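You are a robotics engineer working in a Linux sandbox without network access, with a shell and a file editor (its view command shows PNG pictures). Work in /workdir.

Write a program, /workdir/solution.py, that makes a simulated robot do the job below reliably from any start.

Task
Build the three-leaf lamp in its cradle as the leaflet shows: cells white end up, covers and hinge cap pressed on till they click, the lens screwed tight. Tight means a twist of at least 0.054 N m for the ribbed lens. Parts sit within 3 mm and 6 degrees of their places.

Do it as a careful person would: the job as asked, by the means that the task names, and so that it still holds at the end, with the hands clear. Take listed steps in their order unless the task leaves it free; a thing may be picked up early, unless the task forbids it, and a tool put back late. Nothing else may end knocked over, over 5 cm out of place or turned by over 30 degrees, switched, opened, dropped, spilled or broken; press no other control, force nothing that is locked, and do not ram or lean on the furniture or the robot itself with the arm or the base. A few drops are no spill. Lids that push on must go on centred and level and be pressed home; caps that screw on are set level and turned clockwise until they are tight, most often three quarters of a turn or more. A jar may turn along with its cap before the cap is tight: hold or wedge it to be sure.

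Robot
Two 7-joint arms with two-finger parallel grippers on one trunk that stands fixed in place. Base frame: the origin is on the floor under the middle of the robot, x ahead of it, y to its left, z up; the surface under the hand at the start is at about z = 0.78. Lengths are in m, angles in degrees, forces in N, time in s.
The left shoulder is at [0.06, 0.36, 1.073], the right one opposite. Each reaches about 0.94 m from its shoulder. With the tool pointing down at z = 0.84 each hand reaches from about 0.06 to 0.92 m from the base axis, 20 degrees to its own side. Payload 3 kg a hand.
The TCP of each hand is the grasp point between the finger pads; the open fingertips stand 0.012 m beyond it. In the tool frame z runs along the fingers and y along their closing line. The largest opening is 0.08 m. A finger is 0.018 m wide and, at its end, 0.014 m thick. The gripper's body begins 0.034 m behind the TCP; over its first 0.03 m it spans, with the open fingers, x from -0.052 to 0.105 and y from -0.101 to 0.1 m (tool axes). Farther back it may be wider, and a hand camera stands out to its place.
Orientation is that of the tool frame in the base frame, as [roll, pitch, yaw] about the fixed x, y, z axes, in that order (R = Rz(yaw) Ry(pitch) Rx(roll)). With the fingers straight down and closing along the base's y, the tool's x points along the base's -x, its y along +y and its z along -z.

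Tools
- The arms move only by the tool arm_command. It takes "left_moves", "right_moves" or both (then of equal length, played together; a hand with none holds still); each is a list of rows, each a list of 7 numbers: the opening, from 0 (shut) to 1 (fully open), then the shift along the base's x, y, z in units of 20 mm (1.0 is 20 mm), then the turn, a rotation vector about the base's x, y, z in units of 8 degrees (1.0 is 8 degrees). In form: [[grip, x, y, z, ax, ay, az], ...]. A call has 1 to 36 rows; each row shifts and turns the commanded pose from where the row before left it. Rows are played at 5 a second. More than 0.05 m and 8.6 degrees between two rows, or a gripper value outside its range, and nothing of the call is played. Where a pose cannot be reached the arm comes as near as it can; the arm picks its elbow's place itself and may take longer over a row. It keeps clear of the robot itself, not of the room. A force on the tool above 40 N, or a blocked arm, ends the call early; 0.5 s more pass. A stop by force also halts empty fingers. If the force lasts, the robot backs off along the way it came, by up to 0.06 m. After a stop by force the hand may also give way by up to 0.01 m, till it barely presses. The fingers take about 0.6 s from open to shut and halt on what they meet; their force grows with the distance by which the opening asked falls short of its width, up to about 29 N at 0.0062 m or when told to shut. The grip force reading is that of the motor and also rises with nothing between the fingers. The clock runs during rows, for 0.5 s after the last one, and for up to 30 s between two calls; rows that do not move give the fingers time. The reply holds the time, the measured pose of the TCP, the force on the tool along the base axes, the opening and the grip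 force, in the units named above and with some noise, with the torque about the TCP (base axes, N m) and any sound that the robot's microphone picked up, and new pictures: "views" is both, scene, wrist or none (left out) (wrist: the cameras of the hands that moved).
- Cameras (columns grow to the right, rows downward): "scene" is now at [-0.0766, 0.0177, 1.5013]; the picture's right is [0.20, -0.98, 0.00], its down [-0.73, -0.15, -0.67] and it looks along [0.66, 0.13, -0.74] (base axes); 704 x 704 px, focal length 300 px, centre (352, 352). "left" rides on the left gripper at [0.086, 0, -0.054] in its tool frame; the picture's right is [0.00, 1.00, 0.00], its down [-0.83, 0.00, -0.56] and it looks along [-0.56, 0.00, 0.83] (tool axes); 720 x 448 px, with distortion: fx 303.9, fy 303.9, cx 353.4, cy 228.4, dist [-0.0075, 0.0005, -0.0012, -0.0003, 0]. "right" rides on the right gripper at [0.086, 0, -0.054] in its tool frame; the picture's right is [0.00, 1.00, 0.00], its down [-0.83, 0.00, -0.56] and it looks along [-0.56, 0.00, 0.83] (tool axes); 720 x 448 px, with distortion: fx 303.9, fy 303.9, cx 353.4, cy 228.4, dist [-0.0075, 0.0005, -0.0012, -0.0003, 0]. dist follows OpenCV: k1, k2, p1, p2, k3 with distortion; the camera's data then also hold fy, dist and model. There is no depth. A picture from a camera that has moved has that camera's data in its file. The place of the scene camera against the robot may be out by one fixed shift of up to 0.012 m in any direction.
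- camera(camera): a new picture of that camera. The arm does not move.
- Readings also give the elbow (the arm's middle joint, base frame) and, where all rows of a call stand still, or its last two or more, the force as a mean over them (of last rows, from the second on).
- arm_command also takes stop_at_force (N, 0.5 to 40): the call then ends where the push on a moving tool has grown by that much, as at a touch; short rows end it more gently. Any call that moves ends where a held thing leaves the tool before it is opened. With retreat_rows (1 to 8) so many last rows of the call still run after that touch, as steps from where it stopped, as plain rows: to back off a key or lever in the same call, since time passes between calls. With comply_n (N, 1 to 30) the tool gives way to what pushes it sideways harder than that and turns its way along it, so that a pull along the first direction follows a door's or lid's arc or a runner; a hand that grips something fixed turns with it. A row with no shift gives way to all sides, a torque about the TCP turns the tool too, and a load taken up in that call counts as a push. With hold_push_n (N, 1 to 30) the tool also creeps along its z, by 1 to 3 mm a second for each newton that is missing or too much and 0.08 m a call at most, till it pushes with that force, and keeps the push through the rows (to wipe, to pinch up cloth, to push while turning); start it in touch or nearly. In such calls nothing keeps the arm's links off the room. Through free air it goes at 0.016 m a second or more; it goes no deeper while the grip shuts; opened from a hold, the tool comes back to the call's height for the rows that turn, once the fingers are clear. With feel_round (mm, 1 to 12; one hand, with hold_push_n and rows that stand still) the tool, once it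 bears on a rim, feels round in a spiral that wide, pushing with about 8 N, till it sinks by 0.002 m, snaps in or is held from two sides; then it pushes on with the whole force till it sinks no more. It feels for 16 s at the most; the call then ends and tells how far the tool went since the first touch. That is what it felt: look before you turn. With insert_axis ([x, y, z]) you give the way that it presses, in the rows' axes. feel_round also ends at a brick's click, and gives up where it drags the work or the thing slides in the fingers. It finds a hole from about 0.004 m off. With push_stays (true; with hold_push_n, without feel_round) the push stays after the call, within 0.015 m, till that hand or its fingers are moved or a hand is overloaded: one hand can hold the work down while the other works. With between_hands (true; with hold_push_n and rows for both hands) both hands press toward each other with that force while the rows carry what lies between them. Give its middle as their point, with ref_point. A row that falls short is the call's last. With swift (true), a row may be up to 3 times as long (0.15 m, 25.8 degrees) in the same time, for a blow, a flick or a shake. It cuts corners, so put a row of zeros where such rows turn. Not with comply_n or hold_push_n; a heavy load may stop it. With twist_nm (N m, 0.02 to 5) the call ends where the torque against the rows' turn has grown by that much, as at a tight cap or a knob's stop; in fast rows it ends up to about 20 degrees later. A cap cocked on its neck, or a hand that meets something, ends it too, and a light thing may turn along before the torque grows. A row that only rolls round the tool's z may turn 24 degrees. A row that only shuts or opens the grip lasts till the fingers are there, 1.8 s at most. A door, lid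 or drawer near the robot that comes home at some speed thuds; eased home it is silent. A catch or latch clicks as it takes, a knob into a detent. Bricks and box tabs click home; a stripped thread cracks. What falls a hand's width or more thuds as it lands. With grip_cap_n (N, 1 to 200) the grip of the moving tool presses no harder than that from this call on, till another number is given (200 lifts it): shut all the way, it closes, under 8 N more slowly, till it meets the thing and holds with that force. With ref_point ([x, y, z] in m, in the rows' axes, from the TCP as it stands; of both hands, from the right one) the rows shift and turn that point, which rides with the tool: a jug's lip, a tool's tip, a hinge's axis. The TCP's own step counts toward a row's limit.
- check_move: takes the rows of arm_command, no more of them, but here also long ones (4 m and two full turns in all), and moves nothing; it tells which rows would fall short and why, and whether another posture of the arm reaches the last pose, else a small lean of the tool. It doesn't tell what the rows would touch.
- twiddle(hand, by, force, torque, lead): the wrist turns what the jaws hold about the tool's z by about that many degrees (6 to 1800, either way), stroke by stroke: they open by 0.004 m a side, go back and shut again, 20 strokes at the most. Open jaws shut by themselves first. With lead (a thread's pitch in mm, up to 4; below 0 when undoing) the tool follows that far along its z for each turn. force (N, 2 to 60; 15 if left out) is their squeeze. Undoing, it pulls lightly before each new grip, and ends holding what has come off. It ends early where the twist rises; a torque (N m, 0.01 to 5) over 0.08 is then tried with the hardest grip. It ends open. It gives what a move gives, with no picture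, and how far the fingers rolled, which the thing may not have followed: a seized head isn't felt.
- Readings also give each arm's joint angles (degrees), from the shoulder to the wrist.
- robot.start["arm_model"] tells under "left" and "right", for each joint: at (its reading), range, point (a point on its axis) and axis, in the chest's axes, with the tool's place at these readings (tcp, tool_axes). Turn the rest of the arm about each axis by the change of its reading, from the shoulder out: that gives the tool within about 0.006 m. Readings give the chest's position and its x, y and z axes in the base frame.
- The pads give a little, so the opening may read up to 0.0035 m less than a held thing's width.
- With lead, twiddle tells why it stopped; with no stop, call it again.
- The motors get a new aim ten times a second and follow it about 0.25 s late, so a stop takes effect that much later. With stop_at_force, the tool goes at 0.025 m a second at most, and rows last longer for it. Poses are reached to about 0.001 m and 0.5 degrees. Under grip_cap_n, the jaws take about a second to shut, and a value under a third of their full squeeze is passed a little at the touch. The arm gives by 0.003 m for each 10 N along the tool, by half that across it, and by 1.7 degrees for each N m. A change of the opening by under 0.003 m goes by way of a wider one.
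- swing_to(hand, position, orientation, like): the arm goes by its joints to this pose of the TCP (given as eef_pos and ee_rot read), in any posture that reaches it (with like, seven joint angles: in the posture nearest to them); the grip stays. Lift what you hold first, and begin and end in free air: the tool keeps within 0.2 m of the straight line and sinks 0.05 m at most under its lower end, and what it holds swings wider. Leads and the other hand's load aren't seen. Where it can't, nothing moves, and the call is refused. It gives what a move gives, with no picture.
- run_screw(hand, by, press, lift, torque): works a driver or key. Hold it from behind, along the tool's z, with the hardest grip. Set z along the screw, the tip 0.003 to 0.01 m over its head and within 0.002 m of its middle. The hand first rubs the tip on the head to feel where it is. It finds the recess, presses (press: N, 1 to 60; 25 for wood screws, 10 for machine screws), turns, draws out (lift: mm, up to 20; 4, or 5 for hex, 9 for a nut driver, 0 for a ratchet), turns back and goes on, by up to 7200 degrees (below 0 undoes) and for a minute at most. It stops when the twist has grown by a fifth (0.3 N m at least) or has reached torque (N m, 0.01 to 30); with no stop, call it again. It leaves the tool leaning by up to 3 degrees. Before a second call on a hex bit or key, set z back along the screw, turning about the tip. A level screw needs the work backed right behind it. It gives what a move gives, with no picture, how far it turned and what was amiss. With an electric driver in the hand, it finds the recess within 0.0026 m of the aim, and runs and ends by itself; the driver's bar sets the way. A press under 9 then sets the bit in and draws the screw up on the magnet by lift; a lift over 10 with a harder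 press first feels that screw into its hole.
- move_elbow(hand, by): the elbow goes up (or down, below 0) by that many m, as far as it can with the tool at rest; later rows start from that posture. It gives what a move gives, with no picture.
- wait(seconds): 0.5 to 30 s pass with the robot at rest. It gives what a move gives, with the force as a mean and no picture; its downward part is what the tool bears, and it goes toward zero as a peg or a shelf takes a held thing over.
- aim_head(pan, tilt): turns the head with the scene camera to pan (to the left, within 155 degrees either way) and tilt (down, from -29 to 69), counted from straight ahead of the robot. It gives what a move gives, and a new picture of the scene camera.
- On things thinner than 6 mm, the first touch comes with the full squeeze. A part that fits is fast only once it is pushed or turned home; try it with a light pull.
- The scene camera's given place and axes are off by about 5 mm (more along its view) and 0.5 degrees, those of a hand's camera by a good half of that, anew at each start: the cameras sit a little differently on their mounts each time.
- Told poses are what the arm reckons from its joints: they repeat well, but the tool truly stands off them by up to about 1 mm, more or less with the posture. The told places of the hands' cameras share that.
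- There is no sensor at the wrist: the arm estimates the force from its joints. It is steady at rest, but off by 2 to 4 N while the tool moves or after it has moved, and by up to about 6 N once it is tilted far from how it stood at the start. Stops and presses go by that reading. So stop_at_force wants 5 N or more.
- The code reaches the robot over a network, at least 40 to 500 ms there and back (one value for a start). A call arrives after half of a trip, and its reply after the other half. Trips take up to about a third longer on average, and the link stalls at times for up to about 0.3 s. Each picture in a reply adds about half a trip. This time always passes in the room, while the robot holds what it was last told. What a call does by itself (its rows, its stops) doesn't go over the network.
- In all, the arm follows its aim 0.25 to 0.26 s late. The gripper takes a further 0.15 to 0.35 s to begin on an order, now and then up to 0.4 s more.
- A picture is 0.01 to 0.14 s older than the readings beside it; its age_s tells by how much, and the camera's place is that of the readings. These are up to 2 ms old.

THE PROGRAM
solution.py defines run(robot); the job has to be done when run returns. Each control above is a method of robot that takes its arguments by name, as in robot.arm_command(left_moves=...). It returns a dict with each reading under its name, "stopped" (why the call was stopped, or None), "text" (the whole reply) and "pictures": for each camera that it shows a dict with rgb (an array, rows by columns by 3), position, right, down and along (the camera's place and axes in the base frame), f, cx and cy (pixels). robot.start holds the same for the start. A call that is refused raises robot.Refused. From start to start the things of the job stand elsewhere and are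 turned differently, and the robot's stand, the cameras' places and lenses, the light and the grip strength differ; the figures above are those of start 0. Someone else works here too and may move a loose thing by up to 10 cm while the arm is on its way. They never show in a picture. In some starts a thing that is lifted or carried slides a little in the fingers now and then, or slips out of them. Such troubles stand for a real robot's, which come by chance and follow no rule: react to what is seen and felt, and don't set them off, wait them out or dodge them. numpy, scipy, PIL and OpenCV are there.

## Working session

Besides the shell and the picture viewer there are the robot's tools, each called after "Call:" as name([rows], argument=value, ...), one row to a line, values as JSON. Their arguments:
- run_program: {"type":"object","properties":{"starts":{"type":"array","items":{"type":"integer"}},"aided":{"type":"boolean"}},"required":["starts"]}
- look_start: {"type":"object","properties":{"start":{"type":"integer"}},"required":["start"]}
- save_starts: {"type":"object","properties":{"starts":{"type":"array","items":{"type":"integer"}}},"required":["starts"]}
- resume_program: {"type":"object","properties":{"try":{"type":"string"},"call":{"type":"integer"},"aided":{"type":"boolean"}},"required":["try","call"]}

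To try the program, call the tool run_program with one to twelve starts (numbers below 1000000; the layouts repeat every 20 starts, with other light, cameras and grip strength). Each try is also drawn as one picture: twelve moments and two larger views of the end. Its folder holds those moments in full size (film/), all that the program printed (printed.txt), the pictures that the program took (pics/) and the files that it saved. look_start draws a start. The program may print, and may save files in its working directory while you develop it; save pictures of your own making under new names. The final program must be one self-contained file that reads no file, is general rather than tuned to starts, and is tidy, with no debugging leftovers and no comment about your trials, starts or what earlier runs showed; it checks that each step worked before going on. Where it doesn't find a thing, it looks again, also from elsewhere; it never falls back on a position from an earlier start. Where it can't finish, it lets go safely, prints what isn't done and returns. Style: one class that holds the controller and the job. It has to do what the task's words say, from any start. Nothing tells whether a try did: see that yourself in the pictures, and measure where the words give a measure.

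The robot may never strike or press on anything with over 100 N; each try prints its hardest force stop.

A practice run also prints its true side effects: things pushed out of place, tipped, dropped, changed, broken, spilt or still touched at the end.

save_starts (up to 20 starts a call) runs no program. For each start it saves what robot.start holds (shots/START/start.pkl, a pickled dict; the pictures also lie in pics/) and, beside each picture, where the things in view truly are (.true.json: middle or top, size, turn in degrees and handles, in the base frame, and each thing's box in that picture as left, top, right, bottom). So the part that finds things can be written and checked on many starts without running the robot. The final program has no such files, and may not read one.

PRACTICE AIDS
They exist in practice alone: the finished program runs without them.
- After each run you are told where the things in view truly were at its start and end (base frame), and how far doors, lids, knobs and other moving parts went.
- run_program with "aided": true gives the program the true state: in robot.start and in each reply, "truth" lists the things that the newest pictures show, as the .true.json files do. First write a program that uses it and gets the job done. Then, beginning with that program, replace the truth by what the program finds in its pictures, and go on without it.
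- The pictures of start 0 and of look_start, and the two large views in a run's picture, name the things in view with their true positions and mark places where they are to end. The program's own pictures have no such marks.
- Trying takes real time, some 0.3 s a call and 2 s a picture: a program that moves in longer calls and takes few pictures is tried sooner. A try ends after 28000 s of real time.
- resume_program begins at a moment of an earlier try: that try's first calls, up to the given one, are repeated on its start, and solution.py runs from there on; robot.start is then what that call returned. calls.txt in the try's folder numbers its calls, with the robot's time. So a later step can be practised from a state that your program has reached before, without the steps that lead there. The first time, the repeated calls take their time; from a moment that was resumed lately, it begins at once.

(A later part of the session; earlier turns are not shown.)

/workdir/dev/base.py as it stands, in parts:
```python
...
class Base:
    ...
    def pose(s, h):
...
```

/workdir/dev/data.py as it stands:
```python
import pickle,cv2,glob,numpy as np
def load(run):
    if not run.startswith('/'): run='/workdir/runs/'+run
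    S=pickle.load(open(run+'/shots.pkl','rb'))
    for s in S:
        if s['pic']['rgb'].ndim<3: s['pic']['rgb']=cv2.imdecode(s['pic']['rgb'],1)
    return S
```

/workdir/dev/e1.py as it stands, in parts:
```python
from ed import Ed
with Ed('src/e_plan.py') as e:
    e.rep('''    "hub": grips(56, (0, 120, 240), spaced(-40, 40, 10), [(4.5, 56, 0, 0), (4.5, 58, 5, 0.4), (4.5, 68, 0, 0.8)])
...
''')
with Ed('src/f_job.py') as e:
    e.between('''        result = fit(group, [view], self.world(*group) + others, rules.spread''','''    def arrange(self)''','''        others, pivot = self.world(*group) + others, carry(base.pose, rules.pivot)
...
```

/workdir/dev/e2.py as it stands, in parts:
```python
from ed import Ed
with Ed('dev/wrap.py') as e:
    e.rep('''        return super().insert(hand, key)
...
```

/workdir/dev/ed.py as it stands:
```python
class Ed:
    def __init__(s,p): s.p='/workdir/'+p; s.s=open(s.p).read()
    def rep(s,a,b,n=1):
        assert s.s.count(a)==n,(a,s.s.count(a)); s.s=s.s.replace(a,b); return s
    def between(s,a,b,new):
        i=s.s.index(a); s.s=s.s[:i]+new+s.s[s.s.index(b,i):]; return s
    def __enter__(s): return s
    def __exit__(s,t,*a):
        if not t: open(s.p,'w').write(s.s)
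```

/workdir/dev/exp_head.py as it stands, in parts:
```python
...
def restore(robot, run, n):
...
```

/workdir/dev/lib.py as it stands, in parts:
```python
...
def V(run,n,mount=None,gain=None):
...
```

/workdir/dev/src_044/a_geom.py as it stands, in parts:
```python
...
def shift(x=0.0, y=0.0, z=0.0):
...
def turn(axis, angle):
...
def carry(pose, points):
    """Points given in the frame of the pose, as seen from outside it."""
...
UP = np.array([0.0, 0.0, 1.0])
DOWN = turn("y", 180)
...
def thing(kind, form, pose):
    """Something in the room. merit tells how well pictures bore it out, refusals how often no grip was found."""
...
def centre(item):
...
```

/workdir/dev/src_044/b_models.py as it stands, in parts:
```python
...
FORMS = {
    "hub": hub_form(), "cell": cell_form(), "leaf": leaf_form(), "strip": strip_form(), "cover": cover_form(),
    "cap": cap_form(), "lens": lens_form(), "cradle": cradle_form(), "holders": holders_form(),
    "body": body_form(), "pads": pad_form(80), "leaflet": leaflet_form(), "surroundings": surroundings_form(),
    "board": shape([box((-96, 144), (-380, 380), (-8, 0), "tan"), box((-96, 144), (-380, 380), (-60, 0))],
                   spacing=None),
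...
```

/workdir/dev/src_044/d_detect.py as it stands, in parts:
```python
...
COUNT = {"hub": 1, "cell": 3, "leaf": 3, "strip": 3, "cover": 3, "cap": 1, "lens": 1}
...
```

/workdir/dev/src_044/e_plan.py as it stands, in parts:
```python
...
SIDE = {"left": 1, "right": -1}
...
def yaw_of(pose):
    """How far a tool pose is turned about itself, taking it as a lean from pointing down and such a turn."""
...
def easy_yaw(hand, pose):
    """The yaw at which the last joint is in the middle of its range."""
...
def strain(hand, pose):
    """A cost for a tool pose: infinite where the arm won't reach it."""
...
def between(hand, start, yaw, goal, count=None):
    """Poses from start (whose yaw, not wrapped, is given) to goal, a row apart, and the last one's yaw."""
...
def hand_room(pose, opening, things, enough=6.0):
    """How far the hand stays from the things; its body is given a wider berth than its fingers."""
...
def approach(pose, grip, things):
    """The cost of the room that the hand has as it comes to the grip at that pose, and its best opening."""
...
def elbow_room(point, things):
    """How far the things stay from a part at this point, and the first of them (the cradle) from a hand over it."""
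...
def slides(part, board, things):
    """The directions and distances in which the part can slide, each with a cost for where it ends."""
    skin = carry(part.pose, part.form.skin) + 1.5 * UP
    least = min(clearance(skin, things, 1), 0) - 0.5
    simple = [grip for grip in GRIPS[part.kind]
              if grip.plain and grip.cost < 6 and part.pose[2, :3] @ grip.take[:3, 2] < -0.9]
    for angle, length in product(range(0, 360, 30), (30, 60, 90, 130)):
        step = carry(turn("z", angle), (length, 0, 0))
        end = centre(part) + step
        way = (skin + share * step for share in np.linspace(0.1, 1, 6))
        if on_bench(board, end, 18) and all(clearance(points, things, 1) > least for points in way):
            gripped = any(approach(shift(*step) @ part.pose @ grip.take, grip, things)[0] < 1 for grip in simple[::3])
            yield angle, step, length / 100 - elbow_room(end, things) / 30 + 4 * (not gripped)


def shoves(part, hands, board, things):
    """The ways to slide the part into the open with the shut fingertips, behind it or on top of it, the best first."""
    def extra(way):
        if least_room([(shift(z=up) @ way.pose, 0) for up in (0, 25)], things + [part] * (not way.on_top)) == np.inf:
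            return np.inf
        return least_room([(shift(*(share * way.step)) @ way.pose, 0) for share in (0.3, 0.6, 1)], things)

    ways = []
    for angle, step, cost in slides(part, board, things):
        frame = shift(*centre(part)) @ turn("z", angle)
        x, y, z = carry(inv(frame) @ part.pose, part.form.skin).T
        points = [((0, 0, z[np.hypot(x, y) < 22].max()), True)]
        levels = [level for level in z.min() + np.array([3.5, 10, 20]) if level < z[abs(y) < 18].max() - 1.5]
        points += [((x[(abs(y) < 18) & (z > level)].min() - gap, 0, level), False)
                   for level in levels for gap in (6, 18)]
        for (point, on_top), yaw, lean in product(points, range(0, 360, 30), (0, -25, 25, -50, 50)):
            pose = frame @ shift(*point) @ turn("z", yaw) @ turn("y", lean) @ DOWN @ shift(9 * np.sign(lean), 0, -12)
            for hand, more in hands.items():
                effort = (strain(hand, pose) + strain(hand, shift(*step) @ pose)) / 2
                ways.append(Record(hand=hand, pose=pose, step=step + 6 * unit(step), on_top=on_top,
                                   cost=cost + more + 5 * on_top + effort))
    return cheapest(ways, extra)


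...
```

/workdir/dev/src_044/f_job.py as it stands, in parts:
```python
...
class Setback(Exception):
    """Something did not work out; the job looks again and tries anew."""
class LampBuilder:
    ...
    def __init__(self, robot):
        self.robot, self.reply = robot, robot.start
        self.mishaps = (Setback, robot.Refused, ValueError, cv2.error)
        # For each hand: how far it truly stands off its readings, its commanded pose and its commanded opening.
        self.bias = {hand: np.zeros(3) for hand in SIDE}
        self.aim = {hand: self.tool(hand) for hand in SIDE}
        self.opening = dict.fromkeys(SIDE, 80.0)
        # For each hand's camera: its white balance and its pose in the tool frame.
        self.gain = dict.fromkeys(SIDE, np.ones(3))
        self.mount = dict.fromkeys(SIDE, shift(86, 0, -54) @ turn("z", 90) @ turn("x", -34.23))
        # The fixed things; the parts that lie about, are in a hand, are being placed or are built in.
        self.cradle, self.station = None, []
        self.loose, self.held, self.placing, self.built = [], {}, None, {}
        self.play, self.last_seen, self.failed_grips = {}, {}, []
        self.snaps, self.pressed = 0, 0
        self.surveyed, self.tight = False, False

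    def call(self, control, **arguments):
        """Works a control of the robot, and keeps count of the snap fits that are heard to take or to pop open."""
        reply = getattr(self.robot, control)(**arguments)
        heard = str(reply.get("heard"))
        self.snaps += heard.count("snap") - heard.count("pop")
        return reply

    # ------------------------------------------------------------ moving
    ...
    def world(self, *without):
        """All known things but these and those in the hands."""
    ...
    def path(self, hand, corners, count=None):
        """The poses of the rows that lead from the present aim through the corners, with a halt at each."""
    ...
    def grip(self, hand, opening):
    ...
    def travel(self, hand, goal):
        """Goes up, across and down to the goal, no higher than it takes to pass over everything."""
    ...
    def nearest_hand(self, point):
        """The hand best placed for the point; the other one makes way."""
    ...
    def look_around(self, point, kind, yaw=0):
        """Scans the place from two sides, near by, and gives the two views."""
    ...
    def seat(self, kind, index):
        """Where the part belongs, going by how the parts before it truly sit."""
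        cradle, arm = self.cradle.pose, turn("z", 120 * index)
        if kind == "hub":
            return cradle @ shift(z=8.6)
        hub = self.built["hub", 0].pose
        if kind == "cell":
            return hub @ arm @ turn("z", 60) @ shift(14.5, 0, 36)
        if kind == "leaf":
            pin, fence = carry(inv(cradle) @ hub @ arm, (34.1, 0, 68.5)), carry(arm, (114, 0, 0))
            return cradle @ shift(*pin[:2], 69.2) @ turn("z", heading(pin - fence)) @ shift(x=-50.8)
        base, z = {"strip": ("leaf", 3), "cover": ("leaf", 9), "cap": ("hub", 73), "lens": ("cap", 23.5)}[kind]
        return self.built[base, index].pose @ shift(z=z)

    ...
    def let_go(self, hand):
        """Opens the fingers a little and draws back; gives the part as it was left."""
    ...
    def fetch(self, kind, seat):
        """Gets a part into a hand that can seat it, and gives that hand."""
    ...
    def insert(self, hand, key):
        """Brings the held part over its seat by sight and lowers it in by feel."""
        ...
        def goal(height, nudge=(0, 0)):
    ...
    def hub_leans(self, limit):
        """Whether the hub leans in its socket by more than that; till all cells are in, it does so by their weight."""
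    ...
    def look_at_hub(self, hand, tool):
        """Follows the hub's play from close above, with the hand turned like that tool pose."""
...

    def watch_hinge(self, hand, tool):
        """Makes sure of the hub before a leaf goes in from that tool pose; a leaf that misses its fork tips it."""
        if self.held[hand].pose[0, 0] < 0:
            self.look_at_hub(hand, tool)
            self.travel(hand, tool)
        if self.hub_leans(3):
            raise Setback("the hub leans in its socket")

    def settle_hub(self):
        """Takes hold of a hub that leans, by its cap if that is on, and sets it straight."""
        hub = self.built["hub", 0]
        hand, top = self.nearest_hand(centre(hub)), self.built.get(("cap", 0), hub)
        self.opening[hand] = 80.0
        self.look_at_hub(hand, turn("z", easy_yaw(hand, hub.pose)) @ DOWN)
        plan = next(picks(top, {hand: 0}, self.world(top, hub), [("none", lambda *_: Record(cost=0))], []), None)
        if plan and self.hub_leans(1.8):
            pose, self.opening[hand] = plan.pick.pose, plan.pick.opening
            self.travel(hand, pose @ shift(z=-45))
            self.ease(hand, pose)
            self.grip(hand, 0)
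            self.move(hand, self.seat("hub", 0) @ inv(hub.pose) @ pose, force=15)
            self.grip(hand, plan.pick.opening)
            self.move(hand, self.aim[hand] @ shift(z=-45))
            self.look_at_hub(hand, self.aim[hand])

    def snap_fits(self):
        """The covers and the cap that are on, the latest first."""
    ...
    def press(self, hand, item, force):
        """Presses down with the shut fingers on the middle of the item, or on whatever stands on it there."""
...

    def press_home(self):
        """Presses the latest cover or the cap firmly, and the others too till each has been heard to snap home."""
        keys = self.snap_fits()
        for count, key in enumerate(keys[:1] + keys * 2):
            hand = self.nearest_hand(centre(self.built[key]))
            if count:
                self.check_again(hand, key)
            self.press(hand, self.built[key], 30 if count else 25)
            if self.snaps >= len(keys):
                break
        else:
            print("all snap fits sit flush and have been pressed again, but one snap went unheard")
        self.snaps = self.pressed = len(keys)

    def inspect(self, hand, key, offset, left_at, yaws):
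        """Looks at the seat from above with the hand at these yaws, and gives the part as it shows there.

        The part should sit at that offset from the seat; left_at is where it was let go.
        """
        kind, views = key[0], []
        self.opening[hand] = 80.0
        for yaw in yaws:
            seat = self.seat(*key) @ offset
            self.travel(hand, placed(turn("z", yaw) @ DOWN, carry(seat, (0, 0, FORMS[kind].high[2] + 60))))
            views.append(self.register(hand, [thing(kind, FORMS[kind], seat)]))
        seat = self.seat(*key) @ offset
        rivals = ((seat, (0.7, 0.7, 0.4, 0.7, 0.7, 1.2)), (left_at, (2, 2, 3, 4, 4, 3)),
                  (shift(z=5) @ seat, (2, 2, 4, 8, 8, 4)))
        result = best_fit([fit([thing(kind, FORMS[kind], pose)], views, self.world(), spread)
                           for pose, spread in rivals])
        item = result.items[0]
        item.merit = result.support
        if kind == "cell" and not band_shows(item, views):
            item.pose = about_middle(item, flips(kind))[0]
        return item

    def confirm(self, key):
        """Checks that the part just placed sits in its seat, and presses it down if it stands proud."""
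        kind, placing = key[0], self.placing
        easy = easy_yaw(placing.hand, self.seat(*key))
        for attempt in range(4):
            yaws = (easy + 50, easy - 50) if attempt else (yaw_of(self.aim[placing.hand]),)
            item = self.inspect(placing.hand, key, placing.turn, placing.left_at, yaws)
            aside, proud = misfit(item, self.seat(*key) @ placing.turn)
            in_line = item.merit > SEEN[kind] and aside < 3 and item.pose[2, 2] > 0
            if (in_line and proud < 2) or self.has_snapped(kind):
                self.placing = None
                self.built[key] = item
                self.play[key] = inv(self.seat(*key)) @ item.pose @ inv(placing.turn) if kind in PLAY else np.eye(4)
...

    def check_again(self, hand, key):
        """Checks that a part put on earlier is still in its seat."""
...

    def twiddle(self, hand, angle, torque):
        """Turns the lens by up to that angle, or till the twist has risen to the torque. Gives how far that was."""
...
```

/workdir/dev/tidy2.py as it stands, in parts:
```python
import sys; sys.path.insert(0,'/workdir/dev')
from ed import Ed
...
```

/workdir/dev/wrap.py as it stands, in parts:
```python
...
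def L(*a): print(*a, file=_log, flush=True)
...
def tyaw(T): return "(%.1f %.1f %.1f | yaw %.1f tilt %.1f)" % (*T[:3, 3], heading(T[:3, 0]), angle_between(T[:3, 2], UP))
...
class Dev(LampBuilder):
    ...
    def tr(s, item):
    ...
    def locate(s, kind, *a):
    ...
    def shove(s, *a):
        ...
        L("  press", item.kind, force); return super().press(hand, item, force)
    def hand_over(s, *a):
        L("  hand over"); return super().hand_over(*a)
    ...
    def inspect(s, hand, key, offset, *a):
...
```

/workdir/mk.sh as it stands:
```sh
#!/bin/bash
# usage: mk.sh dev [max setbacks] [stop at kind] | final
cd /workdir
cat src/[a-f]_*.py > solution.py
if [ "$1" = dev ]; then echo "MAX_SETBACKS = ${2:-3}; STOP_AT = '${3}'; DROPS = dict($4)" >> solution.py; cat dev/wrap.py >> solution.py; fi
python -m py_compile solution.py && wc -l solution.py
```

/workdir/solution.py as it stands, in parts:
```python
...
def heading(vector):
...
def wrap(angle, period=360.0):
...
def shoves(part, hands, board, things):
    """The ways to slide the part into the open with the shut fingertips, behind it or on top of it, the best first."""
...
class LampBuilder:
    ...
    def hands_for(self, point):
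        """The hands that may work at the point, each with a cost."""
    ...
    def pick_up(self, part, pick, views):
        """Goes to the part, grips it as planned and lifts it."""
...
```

```bash
cd /workdir && cat > dev/p50.py <<'EOF'
import sys; sys.path.insert(0,'/workdir/dev')
from ed import Ed
with Ed('src/e_plan.py') as e:
    e.rep('''    """The directions and distances in which the part can slide, each with a cost for where it ends."""
''','''    """The directions and distances in which the part can slide, each with a cost for where it ends."""
    def grippable(pose, grip):
        return min(strain(hand, pose) for hand in SIDE) < 1.5 and approach(pose, grip, things)[0] < 1

''')
    e.rep('''            gripped = any(approach(shift(*step) @ part.pose @ grip.take, grip, things)[0] < 1 for grip in simple[::3])
            yield angle, step, length / 100 - elbow_room(end, things) / 30 + 4 * (not gripped)
''','''            gripped = any(grippable(shift(*step) @ part.pose @ grip.take, grip) for grip in simple[::3])
            yield angle, step, length / 100 - elbow_room(end, things) / 30 + 8 * (not gripped)
''')
with Ed('src/f_job.py') as e:
    e.rep('''        self.snaps, self.pressed = 0, 0
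''','''        self.snaps, self.pressed, self.popped = 0, 0, False
''')
    e.rep('''        self.snaps += heard.count("snap") - heard.count("pop")
''','''        self.snaps += heard.count("snap") - heard.count("pop")
        self.popped |= "pop" in heard
''')
    e.rep('''            if kind == "leaf":
                self.watch_hinge(hand, goal(entry + 12))
''','''            if kind in ("leaf", "cap"):
                self.watch_hub(hand, goal(entry + 12))
''')
    e.between('    def watch_hinge','    def settle_hub','''    def watch_hub(self, hand, tool):
        """Makes sure of the hub before a leaf or the cap goes on from that tool pose; a part that misses tips it."""
        item = self.held[hand]
        if item.kind == "cap" or item.pose[0, 0] < 0 or self.hub_leans(1.8):
            self.look_at_hub(hand, tool)
            self.travel(hand, tool)
        if self.hub_leans(2.2):
            raise Setback("the hub leans in its socket")

''')
    e.between('    def press_home','    def inspect','''    def press_home(self):
        """Presses the latest cover or the cap firmly. Where no snap is heard, looks at it and presses again."""
        keys = self.snap_fits()
        for count, key in enumerate(keys[:1] + (keys if self.popped else keys[:1]) * 2):
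            hand = self.nearest_hand(centre(self.built[key]))
            if count:
                del self.built[key]
                self.check_seat(hand, key, 1.3)
            self.press(hand, self.built[key], 30 if count else 25)
            if self.snaps >= len(keys):
                break
        else:
            print("all snap fits sit flush and have been pressed again, but one snap went unheard")
        self.snaps, self.pressed, self.popped = len(keys), len(keys), False

''')
    e.rep('''    def confirm(self, key):
        """Checks that the part just placed sits in its seat, and presses it down if it stands proud."""
        kind, placing = key[0], self.placing
        easy = easy_yaw(placing.hand, self.seat(*key))
        for attempt in range(4):
''','''    def confirm(self, key, limit=2, first=0):
        """Checks that the part just placed sits in its seat, and presses it down if it stands proud by the limit.

        Attempt 0 takes one view; the later ones take two.
        """
        kind, placing = key[0], self.placing
        easy = easy_yaw(placing.hand, self.seat(*key))
        for attempt in range(first, 4):
''')
    e.rep("(in_line and proud < 2)","(in_line and proud < limit)")
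    e.between('    def check_again','    def twiddle','''    def check_seat(self, hand, key, limit):
        """Takes a close look whether a part that may be in its seat truly is."""
        self.placing = Record(hand=hand, turn=np.eye(4), left_at=self.seat(*key))
        self.confirm(key, limit, first=1)

    def trace(self, key):
        """Looks for a part that was lost near its seat: it may have gone in, or lie in the way of the next one."""
        kind, point = key[0], self.seat(*key)[:3, 3]
        lost = sum(item.kind == kind for item in self.world()) < COUNT[kind]
        if lost and norm(self.last_seen.get(kind, 0) - point) < 120:
            try:
                self.check_seat(self.nearest_hand(point), key, 2)
            except Setback:
                self.placing = None
                self.look_around(point, kind)

    def install(self, key):
        """Fetches a part, seats it and checks it."""
        if not self.held and not self.placing:
            self.trace(key)
            if key in self.built:
                return
            if self.hub_leans(1.8):
                self.settle_hub()
        if self.held or not self.placing:
            hand = next(iter(self.held), None) or self.fetch(key[0], self.seat(*key))
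            self.insert(hand, key)
            self.placing.left_at = self.let_go(hand).pose
        self.confirm(key)

''')
EOF
python dev/p50.py && grep -n "COUNT\b\|PARTS" src/*.py | head; cat src/d_detect.py | sed -n 1,216p
```

```text
src/d_detect.py:12:COUNT = {"hub": 1, "cell": 3, "leaf": 3, "strip": 3, "cover": 3, "cap": 1, "lens": 1}
src/d_detect.py:13:PARTS = [(kind, index) for kind, count in COUNT.items() for index in range(count)]
src/f_job.py:205:        self.scan(survey, list(COUNT))
src/f_job.py:273:        missing = sorted({kind for kind, index in PARTS if (kind, index) not in self.built})
src/f_job.py:710:        lost = sum(item.kind == kind for item in self.world()) < COUNT[kind]
src/f_job.py:811:        steps += [(f"{kind} {index + 1} of {COUNT[kind]}", partial(self.install, (kind, index)))
src/f_job.py:812:                  for kind, index in PARTS if (kind, index) not in self.built]


# ---------------------------------------------------------------- finding parts

def lying(tilts, step, period=360, rolls=(0,)):
    return [turn("z", yaw) @ turn("y", tilt) @ turn("z", roll)
            for tilt in tilts for roll in rolls for yaw in range(0, period, step)]


NESTS_IN = {"hub": ("holders", "cradle"), "cell": ("holders", "hub"), "cap": ("hub", "cell"), "lens": ("cap",)}
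BOARD_Z = 788.0
COUNT = {"hub": 1, "cell": 3, "leaf": 3, "strip": 3, "cover": 3, "cap": 1, "lens": 1}
PARTS = [(kind, index) for kind, count in COUNT.items() for index in range(count)]
RESTS = {
    "hub": lying((0, 180), 15, 120) + lying((62, 90), 20, rolls=(0, 60)),
    "cell": lying((0, 180), 360) + lying((50, 90), 15),
    "leaf": lying((0, 180), 12) + [pose @ turn("x", 90 * side) for pose in lying((0,), 15) for side in (-1, 1)],
    "strip": lying((0, 180), 12, 180),
    "cover": lying((0, 180), 12, 180) + [pose @ turn("x", 90) for pose in lying((0,), 15)],
    "cap": lying((0, 180), 360) + lying((129,), 30),
    "lens": lying((0, 180), 360) + lying((90,), 30)}


def outlines(item, view):
    """Each solid of the item as its colour and its outline in the picture, the farthest first."""
    to_eye, found = inv(view.eye) @ item.pose, []
    for s in item.form.solids:
        local = carry(to_eye, s.points)
        front, back = local[local[:, 2] > 10][:, None], local[local[:, 2] <= 10]
        if len(front):
            cuts = front + (back - front) * (front[..., 2:] - 10) / (front[..., 2:] - back[:, 2:])
            local = np.vstack([front[:, 0], cuts.reshape(-1, 3)])
            pixels = local[:, :2] / local[:, 2:] * np.diag(view.lens)[:2] + view.lens[:2, 2]
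            found.append((norm(local.mean(0)), s.colour, cv2.convexHull(pixels.round().astype(np.int32))[:, 0]))
    return [(colour, polygon) for _, colour, polygon in sorted(found, key=lambda entry: -entry[0])]


def evidence(view, colour, known):
    """For each pixel, from -1 to 1, whether it shows something new of that colour; 0 where that can't be told."""
    other, same, rails = np.zeros((3, *view.size[::-1]), np.uint8)
    for item in standing(known) + view.fingers:
        for own, polygon in outlines(item, view):
            masks = own == colour or item.kind in ("fingers", "body")
            cv2.fillConvexPoly(same if masks else rails if item.kind == "rails" else other, polygon, 1)
    signs = 2 * view.colours[COLOURS.index(colour)] * (1 - rails * view.colours[COLOURS.index("white")]) - 1
    signs[(other > 0) & (signs < 0)] = 0
    signs[cv2.dilate(same, np.ones((3, 3))) > 0] = 0
    return signs


def template(item, view):
    """The item as it would show: its top left corner, a colour for each pixel, and weights for its key colour."""
    polygons = [entry for entry in outlines(item, view) if entry[0]]
    corners = np.vstack([polygon for _, polygon in polygons] or [(0, 0)])
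    low, size = corners.min(0) - 5, np.minimum(np.ptp(corners, axis=0) + 11, 700)
    colours = np.zeros(size[::-1], np.uint8)
    for colour, polygon in polygons:
        cv2.fillConvexPoly(colours, polygon - low, COLOURS.index(colour))
    inside = np.uint8(colours == item.form.main)
    around = cv2.dilate(inside, np.ones((11, 11))) - inside
    return low, colours, np.float32(0.6 * inside / max(inside.sum(), 1) - 0.4 * around / max(around.sum(), 1))


def cut_out(image, low, shape):
    return cv2.warpAffine(image, np.float32(np.c_[np.eye(2), -low]), (int(shape[1]), int(shape[0])))


def guesses(kind, view, signs, seed, level):
    """The ways in which a part may lie on that level near the seed pixel, each with how well its outline matches."""
    form = FORMS[kind]
    for rest in RESTS[kind]:
        middle = carry(rest, form.middle)
        height = level + middle[2] - carry(rest, form.corners)[:, 2].min()
        point = at_height(view, seed, height)
        slack = int(0.7 * form.radius * view.lens[0, 0] / max(norm(point - view.eye[:3, 3]), 100))
        low, _, weights = template(thing(kind, form, placed(rest, point - middle)), view)
        window = cut_out(signs, low - slack, np.add(weights.shape, 2 * slack))
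        _, score, _, offset = cv2.minMaxLoc(cv2.matchTemplate(window, weights, cv2.TM_CCORR))
        point = at_height(view, np.add(seed, offset) - slack, height)
        yield score + 0.06 * rest[2, 2], thing(kind, form, placed(rest, point - middle))


def unrest(item, known):
    """How far the item floats above the known things or sinks into them."""
    points = carry(item.pose, item.form.skin)
    sunk = -clearance(points, [other for other in known if other.kind not in NESTS_IN.get(item.kind, ())], 0)
    return max(sunk, clearance(points, known, 20))


def judged(item, views, signs, known, eye, flat=False):
    """The item fitted to the views, with a merit up to about 1 for how its edges and colours match and how it rests."""
    freedom = [(3, 3, 0.2, 0.15, 0.15, 5)] if flat else [(3, 3, 9, 7, 7, 7), facing(centre(item) - eye)]
    result = fit([item], views, known, *freedom)
    item, match, told, spots = result.items[0], 0.0, 0.15, []
    for view, own in zip(views, signs):
        low, colours, weights = template(item, view)
        window = cut_out(own, low, weights.shape)
        match, told = match + (weights * window).sum(), told + abs(weights[window != 0]).sum()
        for colour in set(np.unique(colours)) - {0, item.form.main}:
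            spots += list(cut_out(view.colours[colour], low, weights.shape)[(colours == colour) & (window != 0)] - 0.3)
    item.shown, item.flat = result.shown, flat
    looks = np.sqrt(result.support * max(match / told, 0)) + 0.4 * result.detail + 0.25 * sum(spots) / (len(spots) + 15)
    item.merit = looks + 0.03 * item.pose[2, 2] + 0.07 * flat - 0.025 * max(unrest(item, known) - 2, 0)
    return item


def about_middle(item, turns):
    """The item's pose after each of these turns about its middle."""
    return [item.pose @ shift(*item.form.middle) @ one @ shift(*-item.form.middle) for one in turns]


def flips(kind):
    """The half turns that a part's outline does not tell apart."""
    return [turn(axis, 180) for axis in ("xyz" if kind == "leaf" else "x")]


def laid_flat(item, poses, eye, known):
    """Those poses, made level and moved along the line of sight till the part rests on something known."""
    top = known[0].pose[2, 3]
    for pose in poses:
        rest = inv(facing(pose[:3, 2] * np.sign(pose[2, 2]))) @ placed(pose, (0, 0, 0))
        middle, ray = carry(rest, item.form.middle), carry(pose, item.form.middle) - eye
        for level in top + np.array([-8, 0, 9.5][:2 + (item.kind == "strip")]):
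            height = level + middle[2] - carry(rest, item.form.corners)[:, 2].min()
            flat = placed(rest, eye + ray * (height - eye[2]) / ray[2] - middle)
            near = abs(pose[2, 2]) > 0.9 and abs(height - eye[2] - ray[2]) < 16
            if near and unrest(thing(item.kind, item.form, flat), known) < 3:
                yield flat


def best_variant(item, views, signs, known, eye):
    """The item, or the same turned over, end for end, nearer, farther, flat or tipped: what suits the views best."""
    def best(poses, flat):
        others = [judged(thing(item.kind, item.form, pose), views, signs, known, eye, flat) for pose in poses]
        return max([item] + others, key=lambda other: other.merit)

    ray, ways_up = unit(centre(item) - eye), [np.eye(4)] + flips(item.kind)
    item = best(about_middle(item, ways_up[1:]) + [shift(*(step * ray)) @ item.pose for step in (0, -12, 12)], False)
    if item.kind == "hub":
        item = best(about_middle(item, [turn("z", roll) for roll in range(15, 120, 15)]), False)
        item = best([item.pose], False)
    item = best(laid_flat(item, about_middle(item, ways_up), eye, known), True)
    if 0.5 < item.merit < 0.7:
        item = best(about_middle(item, [turn(axis, tip) for axis in "xy" for tip in (-22, 22)]), False)
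        item = best(about_middle(item, ways_up), False)
    return item


def find_parts(views, colour, kinds, known, levels):
    """The parts of these kinds, all of one colour, that the views show beside the known things.

    levels(view, pixel) gives the heights on which a part may lie there.
    """
    found, signs = [], [evidence(view, colour, known) for view in views]
    for index, view in enumerate(views):
        open_area = cv2.GaussianBlur(signs[index], (0, 0), 2) > 0.3
        seeds = cv2.distanceTransform(np.uint8(open_area), cv2.DIST_L2, 3)
        while seeds.max() > (2 if colour == "purple" else 5):
            _, width, _, seed = cv2.minMaxLoc(seeds)
            cv2.circle(seeds, seed, int(10 + 1.5 * width), 0, -1)
            options = [option for level in levels(view, seed) for kind in kinds
                       for option in guesses(kind, view, signs[index], seed, level)]
            options.sort(key=lambda option: -option[0])
            rivals = []
            for score, item in options:
                tried = [norm(rotvec(inv(rival.pose) @ item.pose)) for rival in rivals if rival.kind == item.kind]
                if score < max(0.25, options[0][0] - 0.25):
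                    break
                if len(tried) < 7 and min(tried, default=180) > 25:
                    rivals.append(judged(item, views, signs, known + found, view.eye[:3, 3]))
            best = max(rivals, key=lambda item: item.merit, default=None)
            if best and best.merit > 0.3:
                best = best_variant(best, views, signs, known + found, view.eye[:3, 3])
            if best and best.merit > 0.5:
                found.append(best)
                signs = [evidence(other, colour, known + found) for other in views]
                seeds[signs[index] == 0] = 0
    return found


def band_shows(cell, views):
    """Whether a band breaks the cell's purple just below its upper end."""
    shares = []
    for view, z in product(views, np.arange(42.0, 47.5, 0.5)):
        points = carry(cell.pose, ring(7, z))
        front = (unit(view.eye[:3, 3] - points) * unit(points - points.mean(0))).sum(1)
        shares.append(sample(view.colours[cell.form.main], project(view, points[np.argsort(-front)[:7]])[None]).mean())
    return min(shares) < 0.35


def find_board(views):
    """The rough pose of the bright board on the dark bench, but for a half turn."""
    xs, ys, size = np.arange(100.0, 1100, 5), np.arange(-900.0, 900, 5), np.ptp(FORMS["board"].corners, axis=0)[:2]
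    grid = np.stack(np.meshgrid(xs, ys, BOARD_Z), -1)[:, :, 0]
    signs = np.zeros(grid.shape[:2], np.float32)
    for view in views:
        signs += sample(evidence(view, "bright", []), project(view, grid))
    options = []
    for yaw in range(-90, 90, 2):
        frames = [np.int32(cv2.boxPoints(((90, 90), tuple((size + margin) / 5), yaw)).round()) for margin in (0, 50)]
        inner, outer = (cv2.fillConvexPoly(np.zeros((181, 181), np.float32), frame, 1) for frame in frames)
        weights = inner / inner.sum() - (outer - inner) / (outer - inner).sum()
        scores = cv2.filter2D(np.clip(signs, -1, 1), -1, weights, borderType=cv2.BORDER_CONSTANT)
        _, score, _, (column, row) = cv2.minMaxLoc(scores)
        options.append((score, shift(*grid[row, column]) @ turn("z", yaw)))
    return max(options, key=lambda option: option[0])[1]


def board_gain(views, board):
    """The factors for red, green and blue that give the board its usual colour."""
    points = carry(board, [(x, y, 0) for x in range(-80, 130, 15) for y in range(-360, 361, 15)])[None]
    colours = []
    for view in views:
        pixels = project(view, points)
        colours.append(sample(view.rgb, pixels)[sample(evidence(view, "bright", []), pixels) > 0.5])
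    return BOARD_RGB / np.median(np.vstack(colours), axis=0)
```

```bash
cd /workdir && python - <<'EOF'
import sys; sys.path.insert(0,'/workdir/dev')
from ed import Ed
with Ed('dev/wrap.py') as e:
    e.rep('''    def hand_over(s, *a):''','''    def press_home(s):
        super().press_home()
        key = s.snap_fits()[0]
        if DROPS.get("after") and key in (("cap", 0), ("cover", 2)):
            hand = s.nearest_hand(centre(s.built[key])); it = s.built.pop(key); easy = easy_yaw(hand, it.pose)
            L("  AFTER", key); s.inspect(hand, key, np.eye(4), it.pose, (easy + 50, easy - 50)); s.built[key] = it
    def trace(s, key):
        n = s.shots; super().trace(key)
        if s.shots > n: L("  traced", key, key in s.built, [tyaw(i.pose) for i in s.loose if i.kind == key[0]])
    def hand_over(s, *a):''')
EOF
awk 'length>120' src/*; cat > dev/e51.py <<'EOF'
def run(robot):
    b, h = restore(robot, "044_start95", 87)
    d = pickle.load(open("/workdir/runs/044_start95/v087.pkl", "rb"))
    b.play["hub", 0] = np.eye(4); b.surveyed = True
    seat = b.seat("leaf", 1)
    b.loose = [i for i in b.loose if i.kind != "leaf"]
    for k in range(4):
        b.look_around(np.array([915, 395, 785.]), "leaf") if k == 0 else None
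        part, views = b.locate("leaf", seat)
        print("leaf", centre(part), heading(part.pose[:3, 0]), tr(b, h, ["leaf"]))
        plan = b.plan(part, seat)
        if plan: print("plan", plan.route, plan.cost); b.pick_up(part, plan.pick, views); print("picked"); break
        ways = list(islice(shoves(part, b.hands_for(centre(part)), b.cradle.pose, b.world(part)), 4))
        print([(w.hand, w.step, w.on_top, round(w.cost, 1), w.pose[:3, 2]) for w in ways])
        try: b.shove(part)
        except Setback as e: print("SB", e)
        print(b.reply["text"][:200])
EOF
cat src/[a-f]_*.py dev/exp_head.py dev/e51.py > solution.py; grep -n "" runs/044_start95/calls.txt | sed -n 238,242p | cut -c1-120
```

```text
238:238 326.8 s camera
239:239 328.0 s arm_command
240:240 329.1 s arm_command
241:241 332.8 s arm_command
242:242 332.8 s camera
```

Call:
resume_program(try="044_start95", call=240, aided=true)

```text
start 95: the program ran to its end; ended at 392 s after 34 calls; force stops 0; side effects: none; picture: runs/045_start95/film.png
truly, at the start (base frame, m): orange hub middle [0.739, 0.26, 0.825], turned -70.0 degrees; purple cell middle [0.745, 0.484, 0.805], turned -16.0 degrees; grey leaf middle [0.591, 0.435, 0.794], turned 74.0 degrees; light strip middle [0.597, -0.155, 0.8], turned -90.0 degrees; purple cell middle [0.603, 0.25, 0.813], turned -90.0 degrees; grey leaf middle [0.859, 0.422, 0.787], turned 98.0 degrees; light strip middle [0.675, -0.155, 0.8], turned -90.0 degrees; purple cell middle [0.603, 0.205, 0.813], turned -90.0 degrees; grey leaf middle [0.779, 0.385, 0.794], turned -87.0 degrees; light strip middle [0.753, -0.155, 0.8], turned -90.0 degrees; opal cover middle [0.791, -0.238, 0.794], turned -174.0 degrees; opal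 cover middle [0.578, -0.26, 0.794], turned 57.0 degrees; opal cover middle [0.759, -0.344, 0.792], turned -124.0 degrees; orange hinge cap middle [0.743, 0.146, 0.801], turned -90.0 degrees; ribbed lens middle [0.743, -0.042, 0.801], turned -90.0 degrees; lamp cradle middle [0.672, 0.05, 0.825], turned -90.0 degrees
truly, at the end (base frame, m): orange hub middle [0.647, 0.056, 0.833], turned 30.0 degrees; purple cell middle [0.658, 0.062, 0.857], turned -62.0 degrees; grey leaf middle [0.646, 0.503, 0.786], turned -30.0 degrees; light strip middle [0.597, -0.155, 0.8], turned -90.0 degrees; purple cell middle [0.658, 0.037, 0.857], turned -93.0 degrees; grey leaf middle [0.929, 0.384, 0.786], turned 102.0 degrees; light strip middle [0.675, -0.155, 0.8], turned -90.0 degrees; purple cell middle [0.636, 0.05, 0.857], turned -157.0 degrees; grey leaf middle [0.729, 0.05, 0.863], turned 0.0 degrees; light strip middle [0.753, -0.155, 0.8], turned -90.0 degrees; opal cover middle [0.791, -0.238, 0.794], turned -174.0 degrees; opal cover middle [0.578, -0.26, 0.794], turned 57.0 degrees; opal cover middle [0.759, -0.344, 0.792], turned -124.0 degrees; orange hinge cap middle [0.743, 0.146, 0.801], turned -90.0 degrees; ribbed lens middle [0.743, -0.042, 0.801], turned -90.0 degrees; lamp leaflet middle [0.917, 0.11, 0.913], turned -91.0 degrees
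leaf [914.71 395.16 785.87] -77.24060304130133 [('leaf', [0.646, 0.503, 0.786], -30.0), ('leaf', [0.919, 0.39, 0.787], 103.0), ('leaf', [0.729, 0.05, 0.863], 0.0)]
[('left', array([ 31.18, -18.  ,   0.  ]), False, np.float64(9.3), array([ 0.37, -0.21, -0.91])), ('left', array([ 31.18, -18.  ,   0.  ]), False, np.float64(9.5), array([ 0.37, -0.21, -0.91])), ('left', array([ 18.  , -31.18,   0.  ]), False, np.float64(9.5), array([ 0.37, -0.21, -0.91]))]
time_s: 354.1
left_eef_pos: [0.8858, 0.4113, 0.8442]
left_ee_rot: [-179.8, 25.3, 150.0]
left_ft_force: [1.0, -0.9, -0.6]
left_ft_torque: [0.25, 0.4, -0.08]
left_width: 0.0
left_finger_force: 30.1
left
leaf [920.42 392.83 786.13] -77.88485779629225 [('leaf', [0.646, 0.503, 0.786], -30.0), ('leaf', [0.925, 0.388, 0.786], 102.0), ('leaf', [0.729, 0.05, 0.863], 0.0)]
[('left', array([ 18.  , -31.18,   0.  ]), False, np.float64(9.8), array([ 0.37, -0.21, -0.91])), ('left', array([ 31.18, -18.  ,   0.  ]), False, np.float64(9.9), array([ 0.37, -0.21, -0.91]))]
time_s: 374.7
left_eef_pos: [0.898, 0.4342, 0.8442]
left_ee_rot: [179.9, 25.0, 150.1]
left_ft_force: [0.7, -1.8, -0.2]
left_ft_torque: [0.14, 0.1, -0.07]
left_width: 0.0
left_finger_force: 33.3
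left_j
leaf [924.32 389.12 785.95] -78.09335142254963 [('leaf', [0.646, 0.503, 0.786], -30.0), ('leaf', [0.929, 0.384, 0.786], 102.0), ('leaf', [0.729, 0.05, 0.863], 0.0)]
[]
SB no hand can get at the leaf
time_s: 379.3
left_eef_pos: [0.8517, 0.3231, 0.9424]
left_ee_rot: [-179.8, -0.2, 180.0]
left_ft_force: [0.1, -1.0, 0.1]
left_ft_torque: [0.4, 0.18, -0.14]
left_width: 0.0797
left_finger_force: 0.1
lef
leaf [923.8  388.92 785.93] -78.06865022251439 [('leaf', [0.646, 0.503, 0.786], -30.0), ('leaf', [0.929, 0.384, 0.786], 102.0), ('leaf', [0.729, 0.05, 0.863], 0.0)]
[]
SB no hand can get at the leaf
time_s: 390.6
left_eef_pos: [0.847, 0.3335, 0.9419]
left_ee_rot: [-180.0, -0.2, 179.9]
left_ft_force: [-0.4, -0.2, 0.3]
left_ft_torque: [0.21, 0.1, -0.01]
left_width: 0.0797
left_finger_force: 0.0
lef
```

```bash
cd /workdir/dev && sed -n 50,90p lib.py | grep -n "def " ; cat > t90.py <<'EOF'
from lib import *
v=V('044_start95',91)
W=v.world
part=[i for i in W if i.kind=='leaf' and i.pose[0,3]>880]
print([ (i.kind,i.pose[:3,3]) for i in W if i.pose[0,3]>780])
cr=W[0].pose
p=thing('leaf',FORMS['leaf'],shift(915.1,395.1,779.4)@turn('z',-77.2))
things=[i for i in W if not(i.kind=='leaf' and i.pose[0,3]>840)]
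for a,s,c in slides(p,cr,things): print(a,s,round(c,1))
for yaw in range(0,360,30):
  print(yaw,[ (round(strain('left',q),1),round(hand_room(q,0,things),1)) for lean in (0,-25,25,-50,50) for q in [shift(915,395,792)@turn('z',yaw)@turn('y',lean)@DOWN@shift(9*np.sign(lean),0,-12)]])
EOF
python t90.py
```

```text
9:def getviews(run,names=None,idx=None):
24:def truthpose(t):
30:def truththings(v):
36:def rundir(run): return glob.glob(f'/workdir/runs/{int(run):03d}_*')[0] if str(run).isdigit() else glob.glob(f'/workdir/runs/{run}*')[0]
37:def V(run,n,mount=None,gain=None):
[('leaflet', array([824.2 , 110.12, 779.46])), ('cover', array([ 792.43, -238.35,  787.39])), ('leaf', array([915.54, 395.  , 779.47]))]
0 [30.  0.  0.] 5.8
30 [25.98 15.    0.  ] 5.6
60 [15.   25.98  0.  ] 5.5
90 [ 0. 30.  0.] 6.0
90 [ 0. 60.  0.] 6.3
90 [ 0. 90.  0.] 6.6
90 [  0. 130.   0.] 7.0
120 [-15.    25.98   0.  ] 6.1
120 [-30.    51.96   0.  ] 6.4
120 [-45.    77.94   0.  ] 6.7
120 [-65.   112.58   0.  ] 6.8
150 [-25.98  15.     0.  ] 6.1
150 [-51.96  30.     0.  ] 6.4
150 [-77.94  45.     0.  ] -2.0
180 [-30.   0.   0.] 6.1
180 [-60.   0.   0.] -1.7
180 [-90.   0.   0.] 5.6
210 [-25.98 -15.     0.  ] 6.1
210 [-51.96 -30.     0.  ] -1.6
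240 [-15.   -25.98   0.  ] 6.1
270 [ -0. -30.   0.] 6.0
300 [ 15.   -25.98   0.  ] 5.5
330 [ 25.98 -15.     0.  ] 5.6
0 [(inf, -5.9), (np.float64(1.5), -5.7), (inf, -14.9), (np.float64(1.3), -17.9), (inf, -36.1)]
30 [(inf, -5.7), (np.float64(1.7), -5.9), (inf, -14.9), (np.float64(1.5), -17.9), (inf, -39.0)]
60 [(inf, -5.7), (inf, -6.3), (inf, -15.7), (np.float64(2.6), -17.9), (inf, -31.2)]
90 [(inf, -17.4), (inf, -13.6), (inf, -25.1), (inf, -17.9), (inf, -39.1)]
120 [(inf, -17.4), (inf, -25.1), (inf, -22.2), (inf, -34.7), (inf, -21.2)]
150 [(inf, -12.6), (inf, -21.0), (inf, -5.9), (inf, -37.4), (inf, 6.0)]
180 [(inf, -5.9), (inf, -36.1), (np.float64(1.9), -5.8), (inf, -25.1), (np.float64(1.8), -6.3)]
210 [(inf, -5.7), (inf, -38.3), (np.float64(1.9), -5.9), (inf, -38.8), (np.float64(1.6), -6.2)]
240 [(inf, -4.9), (inf, -25.6), (inf, -5.8), (inf, -31.2), (np.float64(2.5), -6.3)]
270 [(inf, -17.4), (inf, -25.1), (inf, -13.6), (inf, -39.1), (inf, -6.1)]
300 [(inf, -17.4), (inf, -22.2), (inf, -25.1), (inf, -21.2), (inf, -34.7)]
330 [(inf, -12.6), (np.float64(1.7), -5.9), (inf, -21.0), (np.float64(1.4), -17.9), (inf, -37.4)]
```

View /workdir/runs/045_start95/film.png

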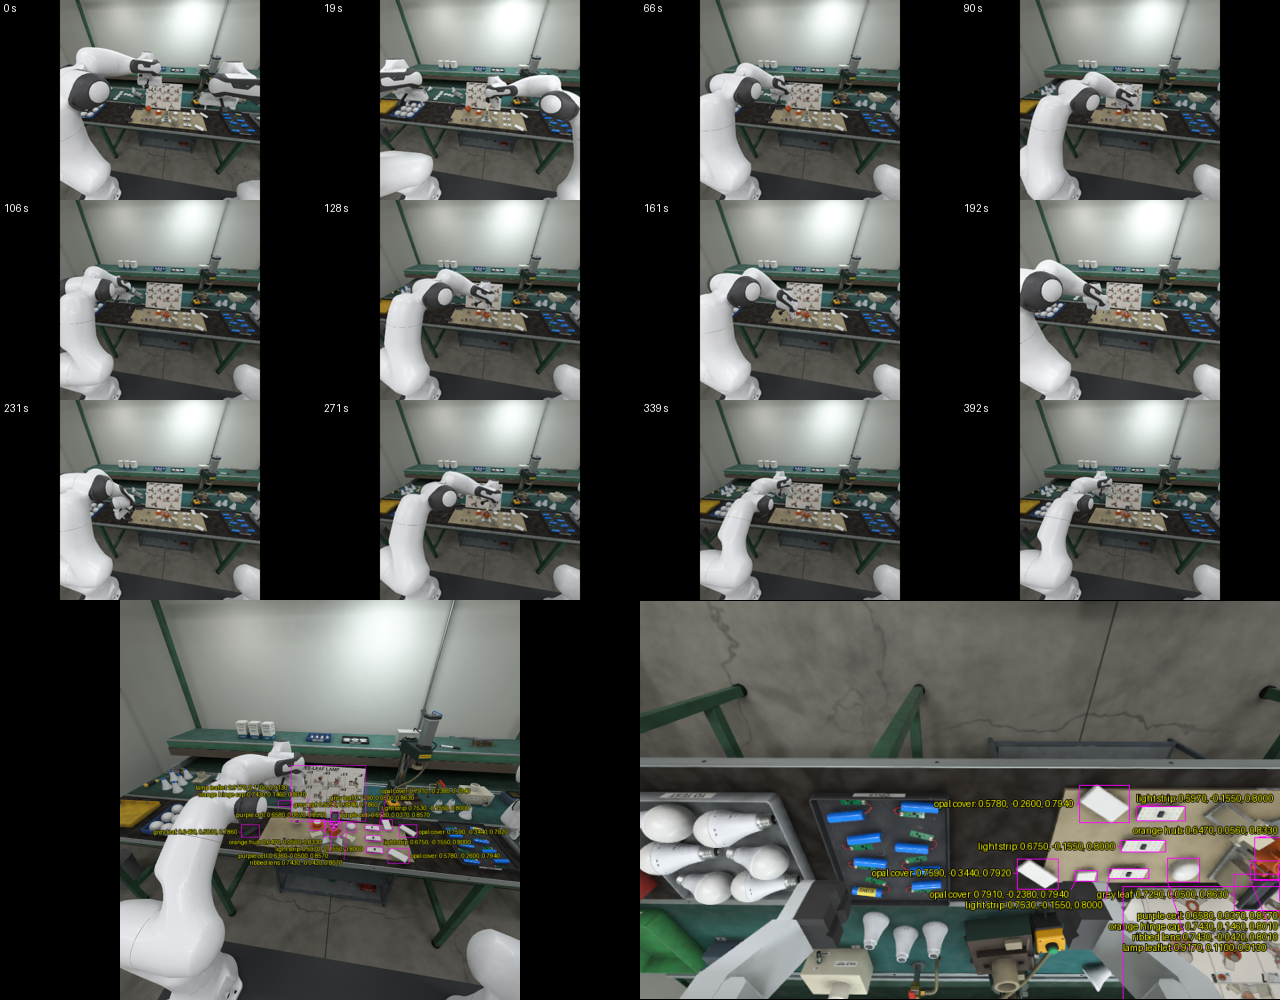

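```bash
cd /workdir && python - <<'EOF'
import sys; sys.path.insert(0,'/workdir/dev')
from ed import Ed
with Ed('src/e_plan.py') as e:
    e.rep('''        points = [((0, 0, z[np.hypot(x, y) < 22].max()), True)]
''','''        tops = [carry(inv(frame) @ part.pose, (share * part.form.high[0], 0, 0)) - carry(inv(frame) @ part.pose, 0 * UP)
                for share in (0, -0.45, 0.45)]
        points = [((a, b, z[np.hypot(x - a, y - b) < 22].max()), True) for a, b, _ in tops]
''')
EOF
cd dev; cat >> t90.py <<'EOF'
import time; t=time.time()
for w in islice(shoves(p,{'left':0},cr,things),6): print(w.step,w.on_top,round(w.cost,1),w.pose[:3,3],w.pose[:3,2],round(yaw_of(w.pose)))
print(time.time()-t)
EOF
python t90.py | tail -7
```

```text
[-83.14  48.     0.  ] True 4.1 [912.33 417.52 807.08] [ 0.37 -0.21 -0.91] -30
[-66.   0.   0.] True 4.4 [912.33 417.52 807.08] [ 0.37 -0.21 -0.91] -30
[-57.16 -33.     0.  ] True 4.5 [912.33 417.52 807.08] [ 0.37 -0.21 -0.91] -30
[ 31.18 -18.     0.  ] False 6.5 [865.67 423.64 804.08] [ 0.37 -0.21 -0.91] -30
[ 18.   -31.18   0.  ] False 6.7 [886.29 448.09 804.08] [ 0.37 -0.21 -0.91] -30
[ 31.18 -18.     0.  ] False 6.7 [865.67 423.64 797.58] [ 0.37 -0.21 -0.91] -30
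3.1503255367279053
```

```bash
cd /workdir && python - <<'EOF'
import sys; sys.path.insert(0,'/workdir/dev')
from ed import Ed
with Ed('src/e_plan.py') as e:
    e.between('        tops = [carry(inv(frame)','        levels = [level','''        tops = [share * part.form.high[0] * (inv(frame) @ part.pose)[:2, 0] for share in (0, -0.45, 0.45)]
        points = [((a, b, z[np.hypot(x - a, y - b) < 22].max()), True) for a, b in tops]
''')
EOF
cat src/[a-f]_*.py dev/exp_head.py dev/e51.py | sed 's/print(b.reply\["text"\]\[:200\])/print(b.reply["left_eef_pos"])/' > solution.py
```

```text
(no output)
```

Call:
resume_program(try="044_start95", call=240, aided=true)

```text
start 95: the program ran to its end; ended at 378 s after 30 calls; force stops 0; side effects: tl leaf2 is still touched; picture: runs/046_start95/film.png
truly, at the start (base frame, m): orange hub middle [0.739, 0.26, 0.825], turned -70.0 degrees; purple cell middle [0.745, 0.484, 0.805], turned -16.0 degrees; grey leaf middle [0.591, 0.435, 0.794], turned 74.0 degrees; light strip middle [0.597, -0.155, 0.8], turned -90.0 degrees; purple cell middle [0.603, 0.25, 0.813], turned -90.0 degrees; grey leaf middle [0.859, 0.422, 0.787], turned 98.0 degrees; light strip middle [0.675, -0.155, 0.8], turned -90.0 degrees; purple cell middle [0.603, 0.205, 0.813], turned -90.0 degrees; grey leaf middle [0.779, 0.385, 0.794], turned -87.0 degrees; light strip middle [0.753, -0.155, 0.8], turned -90.0 degrees; opal cover middle [0.791, -0.238, 0.794], turned -174.0 degrees; opal cover middle [0.578, -0.26, 0.794], turned 57.0 degrees; opal cover middle [0.759, -0.344, 0.792], turned -124.0 degrees; orange hinge cap middle [0.743, 0.146, 0.801], turned -90.0 degrees; ribbed lens middle [0.743, -0.042, 0.801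], turned -90.0 degrees; lamp cradle middle [0.672, 0.05, 0.825], turned -90.0 degrees
truly, at the end (base frame, m): orange hub middle [0.647, 0.056, 0.833], turned 30.0 degrees; purple cell middle [0.658, 0.062, 0.857], turned -62.0 degrees; grey leaf middle [0.646, 0.503, 0.786], turned -30.0 degrees; light strip middle [0.597, -0.155, 0.8], turned -90.0 degrees; purple cell middle [0.658, 0.037, 0.857], turned -93.0 degrees; grey leaf middle [0.78, 0.452, 0.83], turned -173.0 degrees; light strip middle [0.675, -0.155, 0.8], turned -90.0 degrees; purple cell middle [0.636, 0.05, 0.857], turned -157.0 degrees; grey leaf middle [0.729, 0.05, 0.863], turned 0.0 degrees; light strip middle [0.753, -0.155, 0.8], turned -90.0 degrees; opal cover middle [0.791, -0.238, 0.794], turned -174.0 degrees; opal cover middle [0.578, -0.26, 0.794], turned 57.0 degrees; opal cover middle [0.759, -0.344, 0.792], turned -124.0 degrees; orange hinge cap middle [0.743, 0.146, 0.801], turned -90.0 degrees; ribbed lens middle [0.743, -0.042, 0.801], turned -90.0 degrees; empty housing middle [1.036, 0.448, 0.812], turned -35.0 degrees
leaf [914.93 395.11 785.92] -77.1100980688865 [('leaf', [0.646, 0.503, 0.786], -30.0), ('leaf', [0.919, 0.39, 0.787], 103.0), ('leaf', [0.729, 0.05, 0.863], 0.0)]
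[('left', array([-83.14,  48.  ,   0.  ]), True, np.float64(7.0), array([ 0.37, -0.21, -0.91])), ('left', array([-66.,   0.,   0.]), True, np.float64(7.3), array([ 0.37, -0.21, -0.91])), ('left', array([-57.16, -33.  ,   0.  ]), True, np.float64(7.3), array([ 0.37, -0.21, -0.91])), ('left', array([ 31.18, -18.  ,   0.  ]), False, np.float64(9.3), array([ 0.37, -0.21, -0.91]))]
[0.8318, 0.4637, 0.8357]
leaf [774.86 450.63 789.95] 6.862675739482721 [('leaf', [0.646, 0.503, 0.786], -30.0), ('leaf', [0.781, 0.453, 0.791], -173.0), ('leaf', [0.729, 0.05, 0.863], 0.0)]
plan direct 5.275727337301515
picked
```

```bash
cd /workdir && ./mk.sh dev 10 '' 'miss="hub cell leaf strip cover cap lens",pmiss=1,size=(1.2,2.5),after=1'
```

```text
2188 solution.py
```

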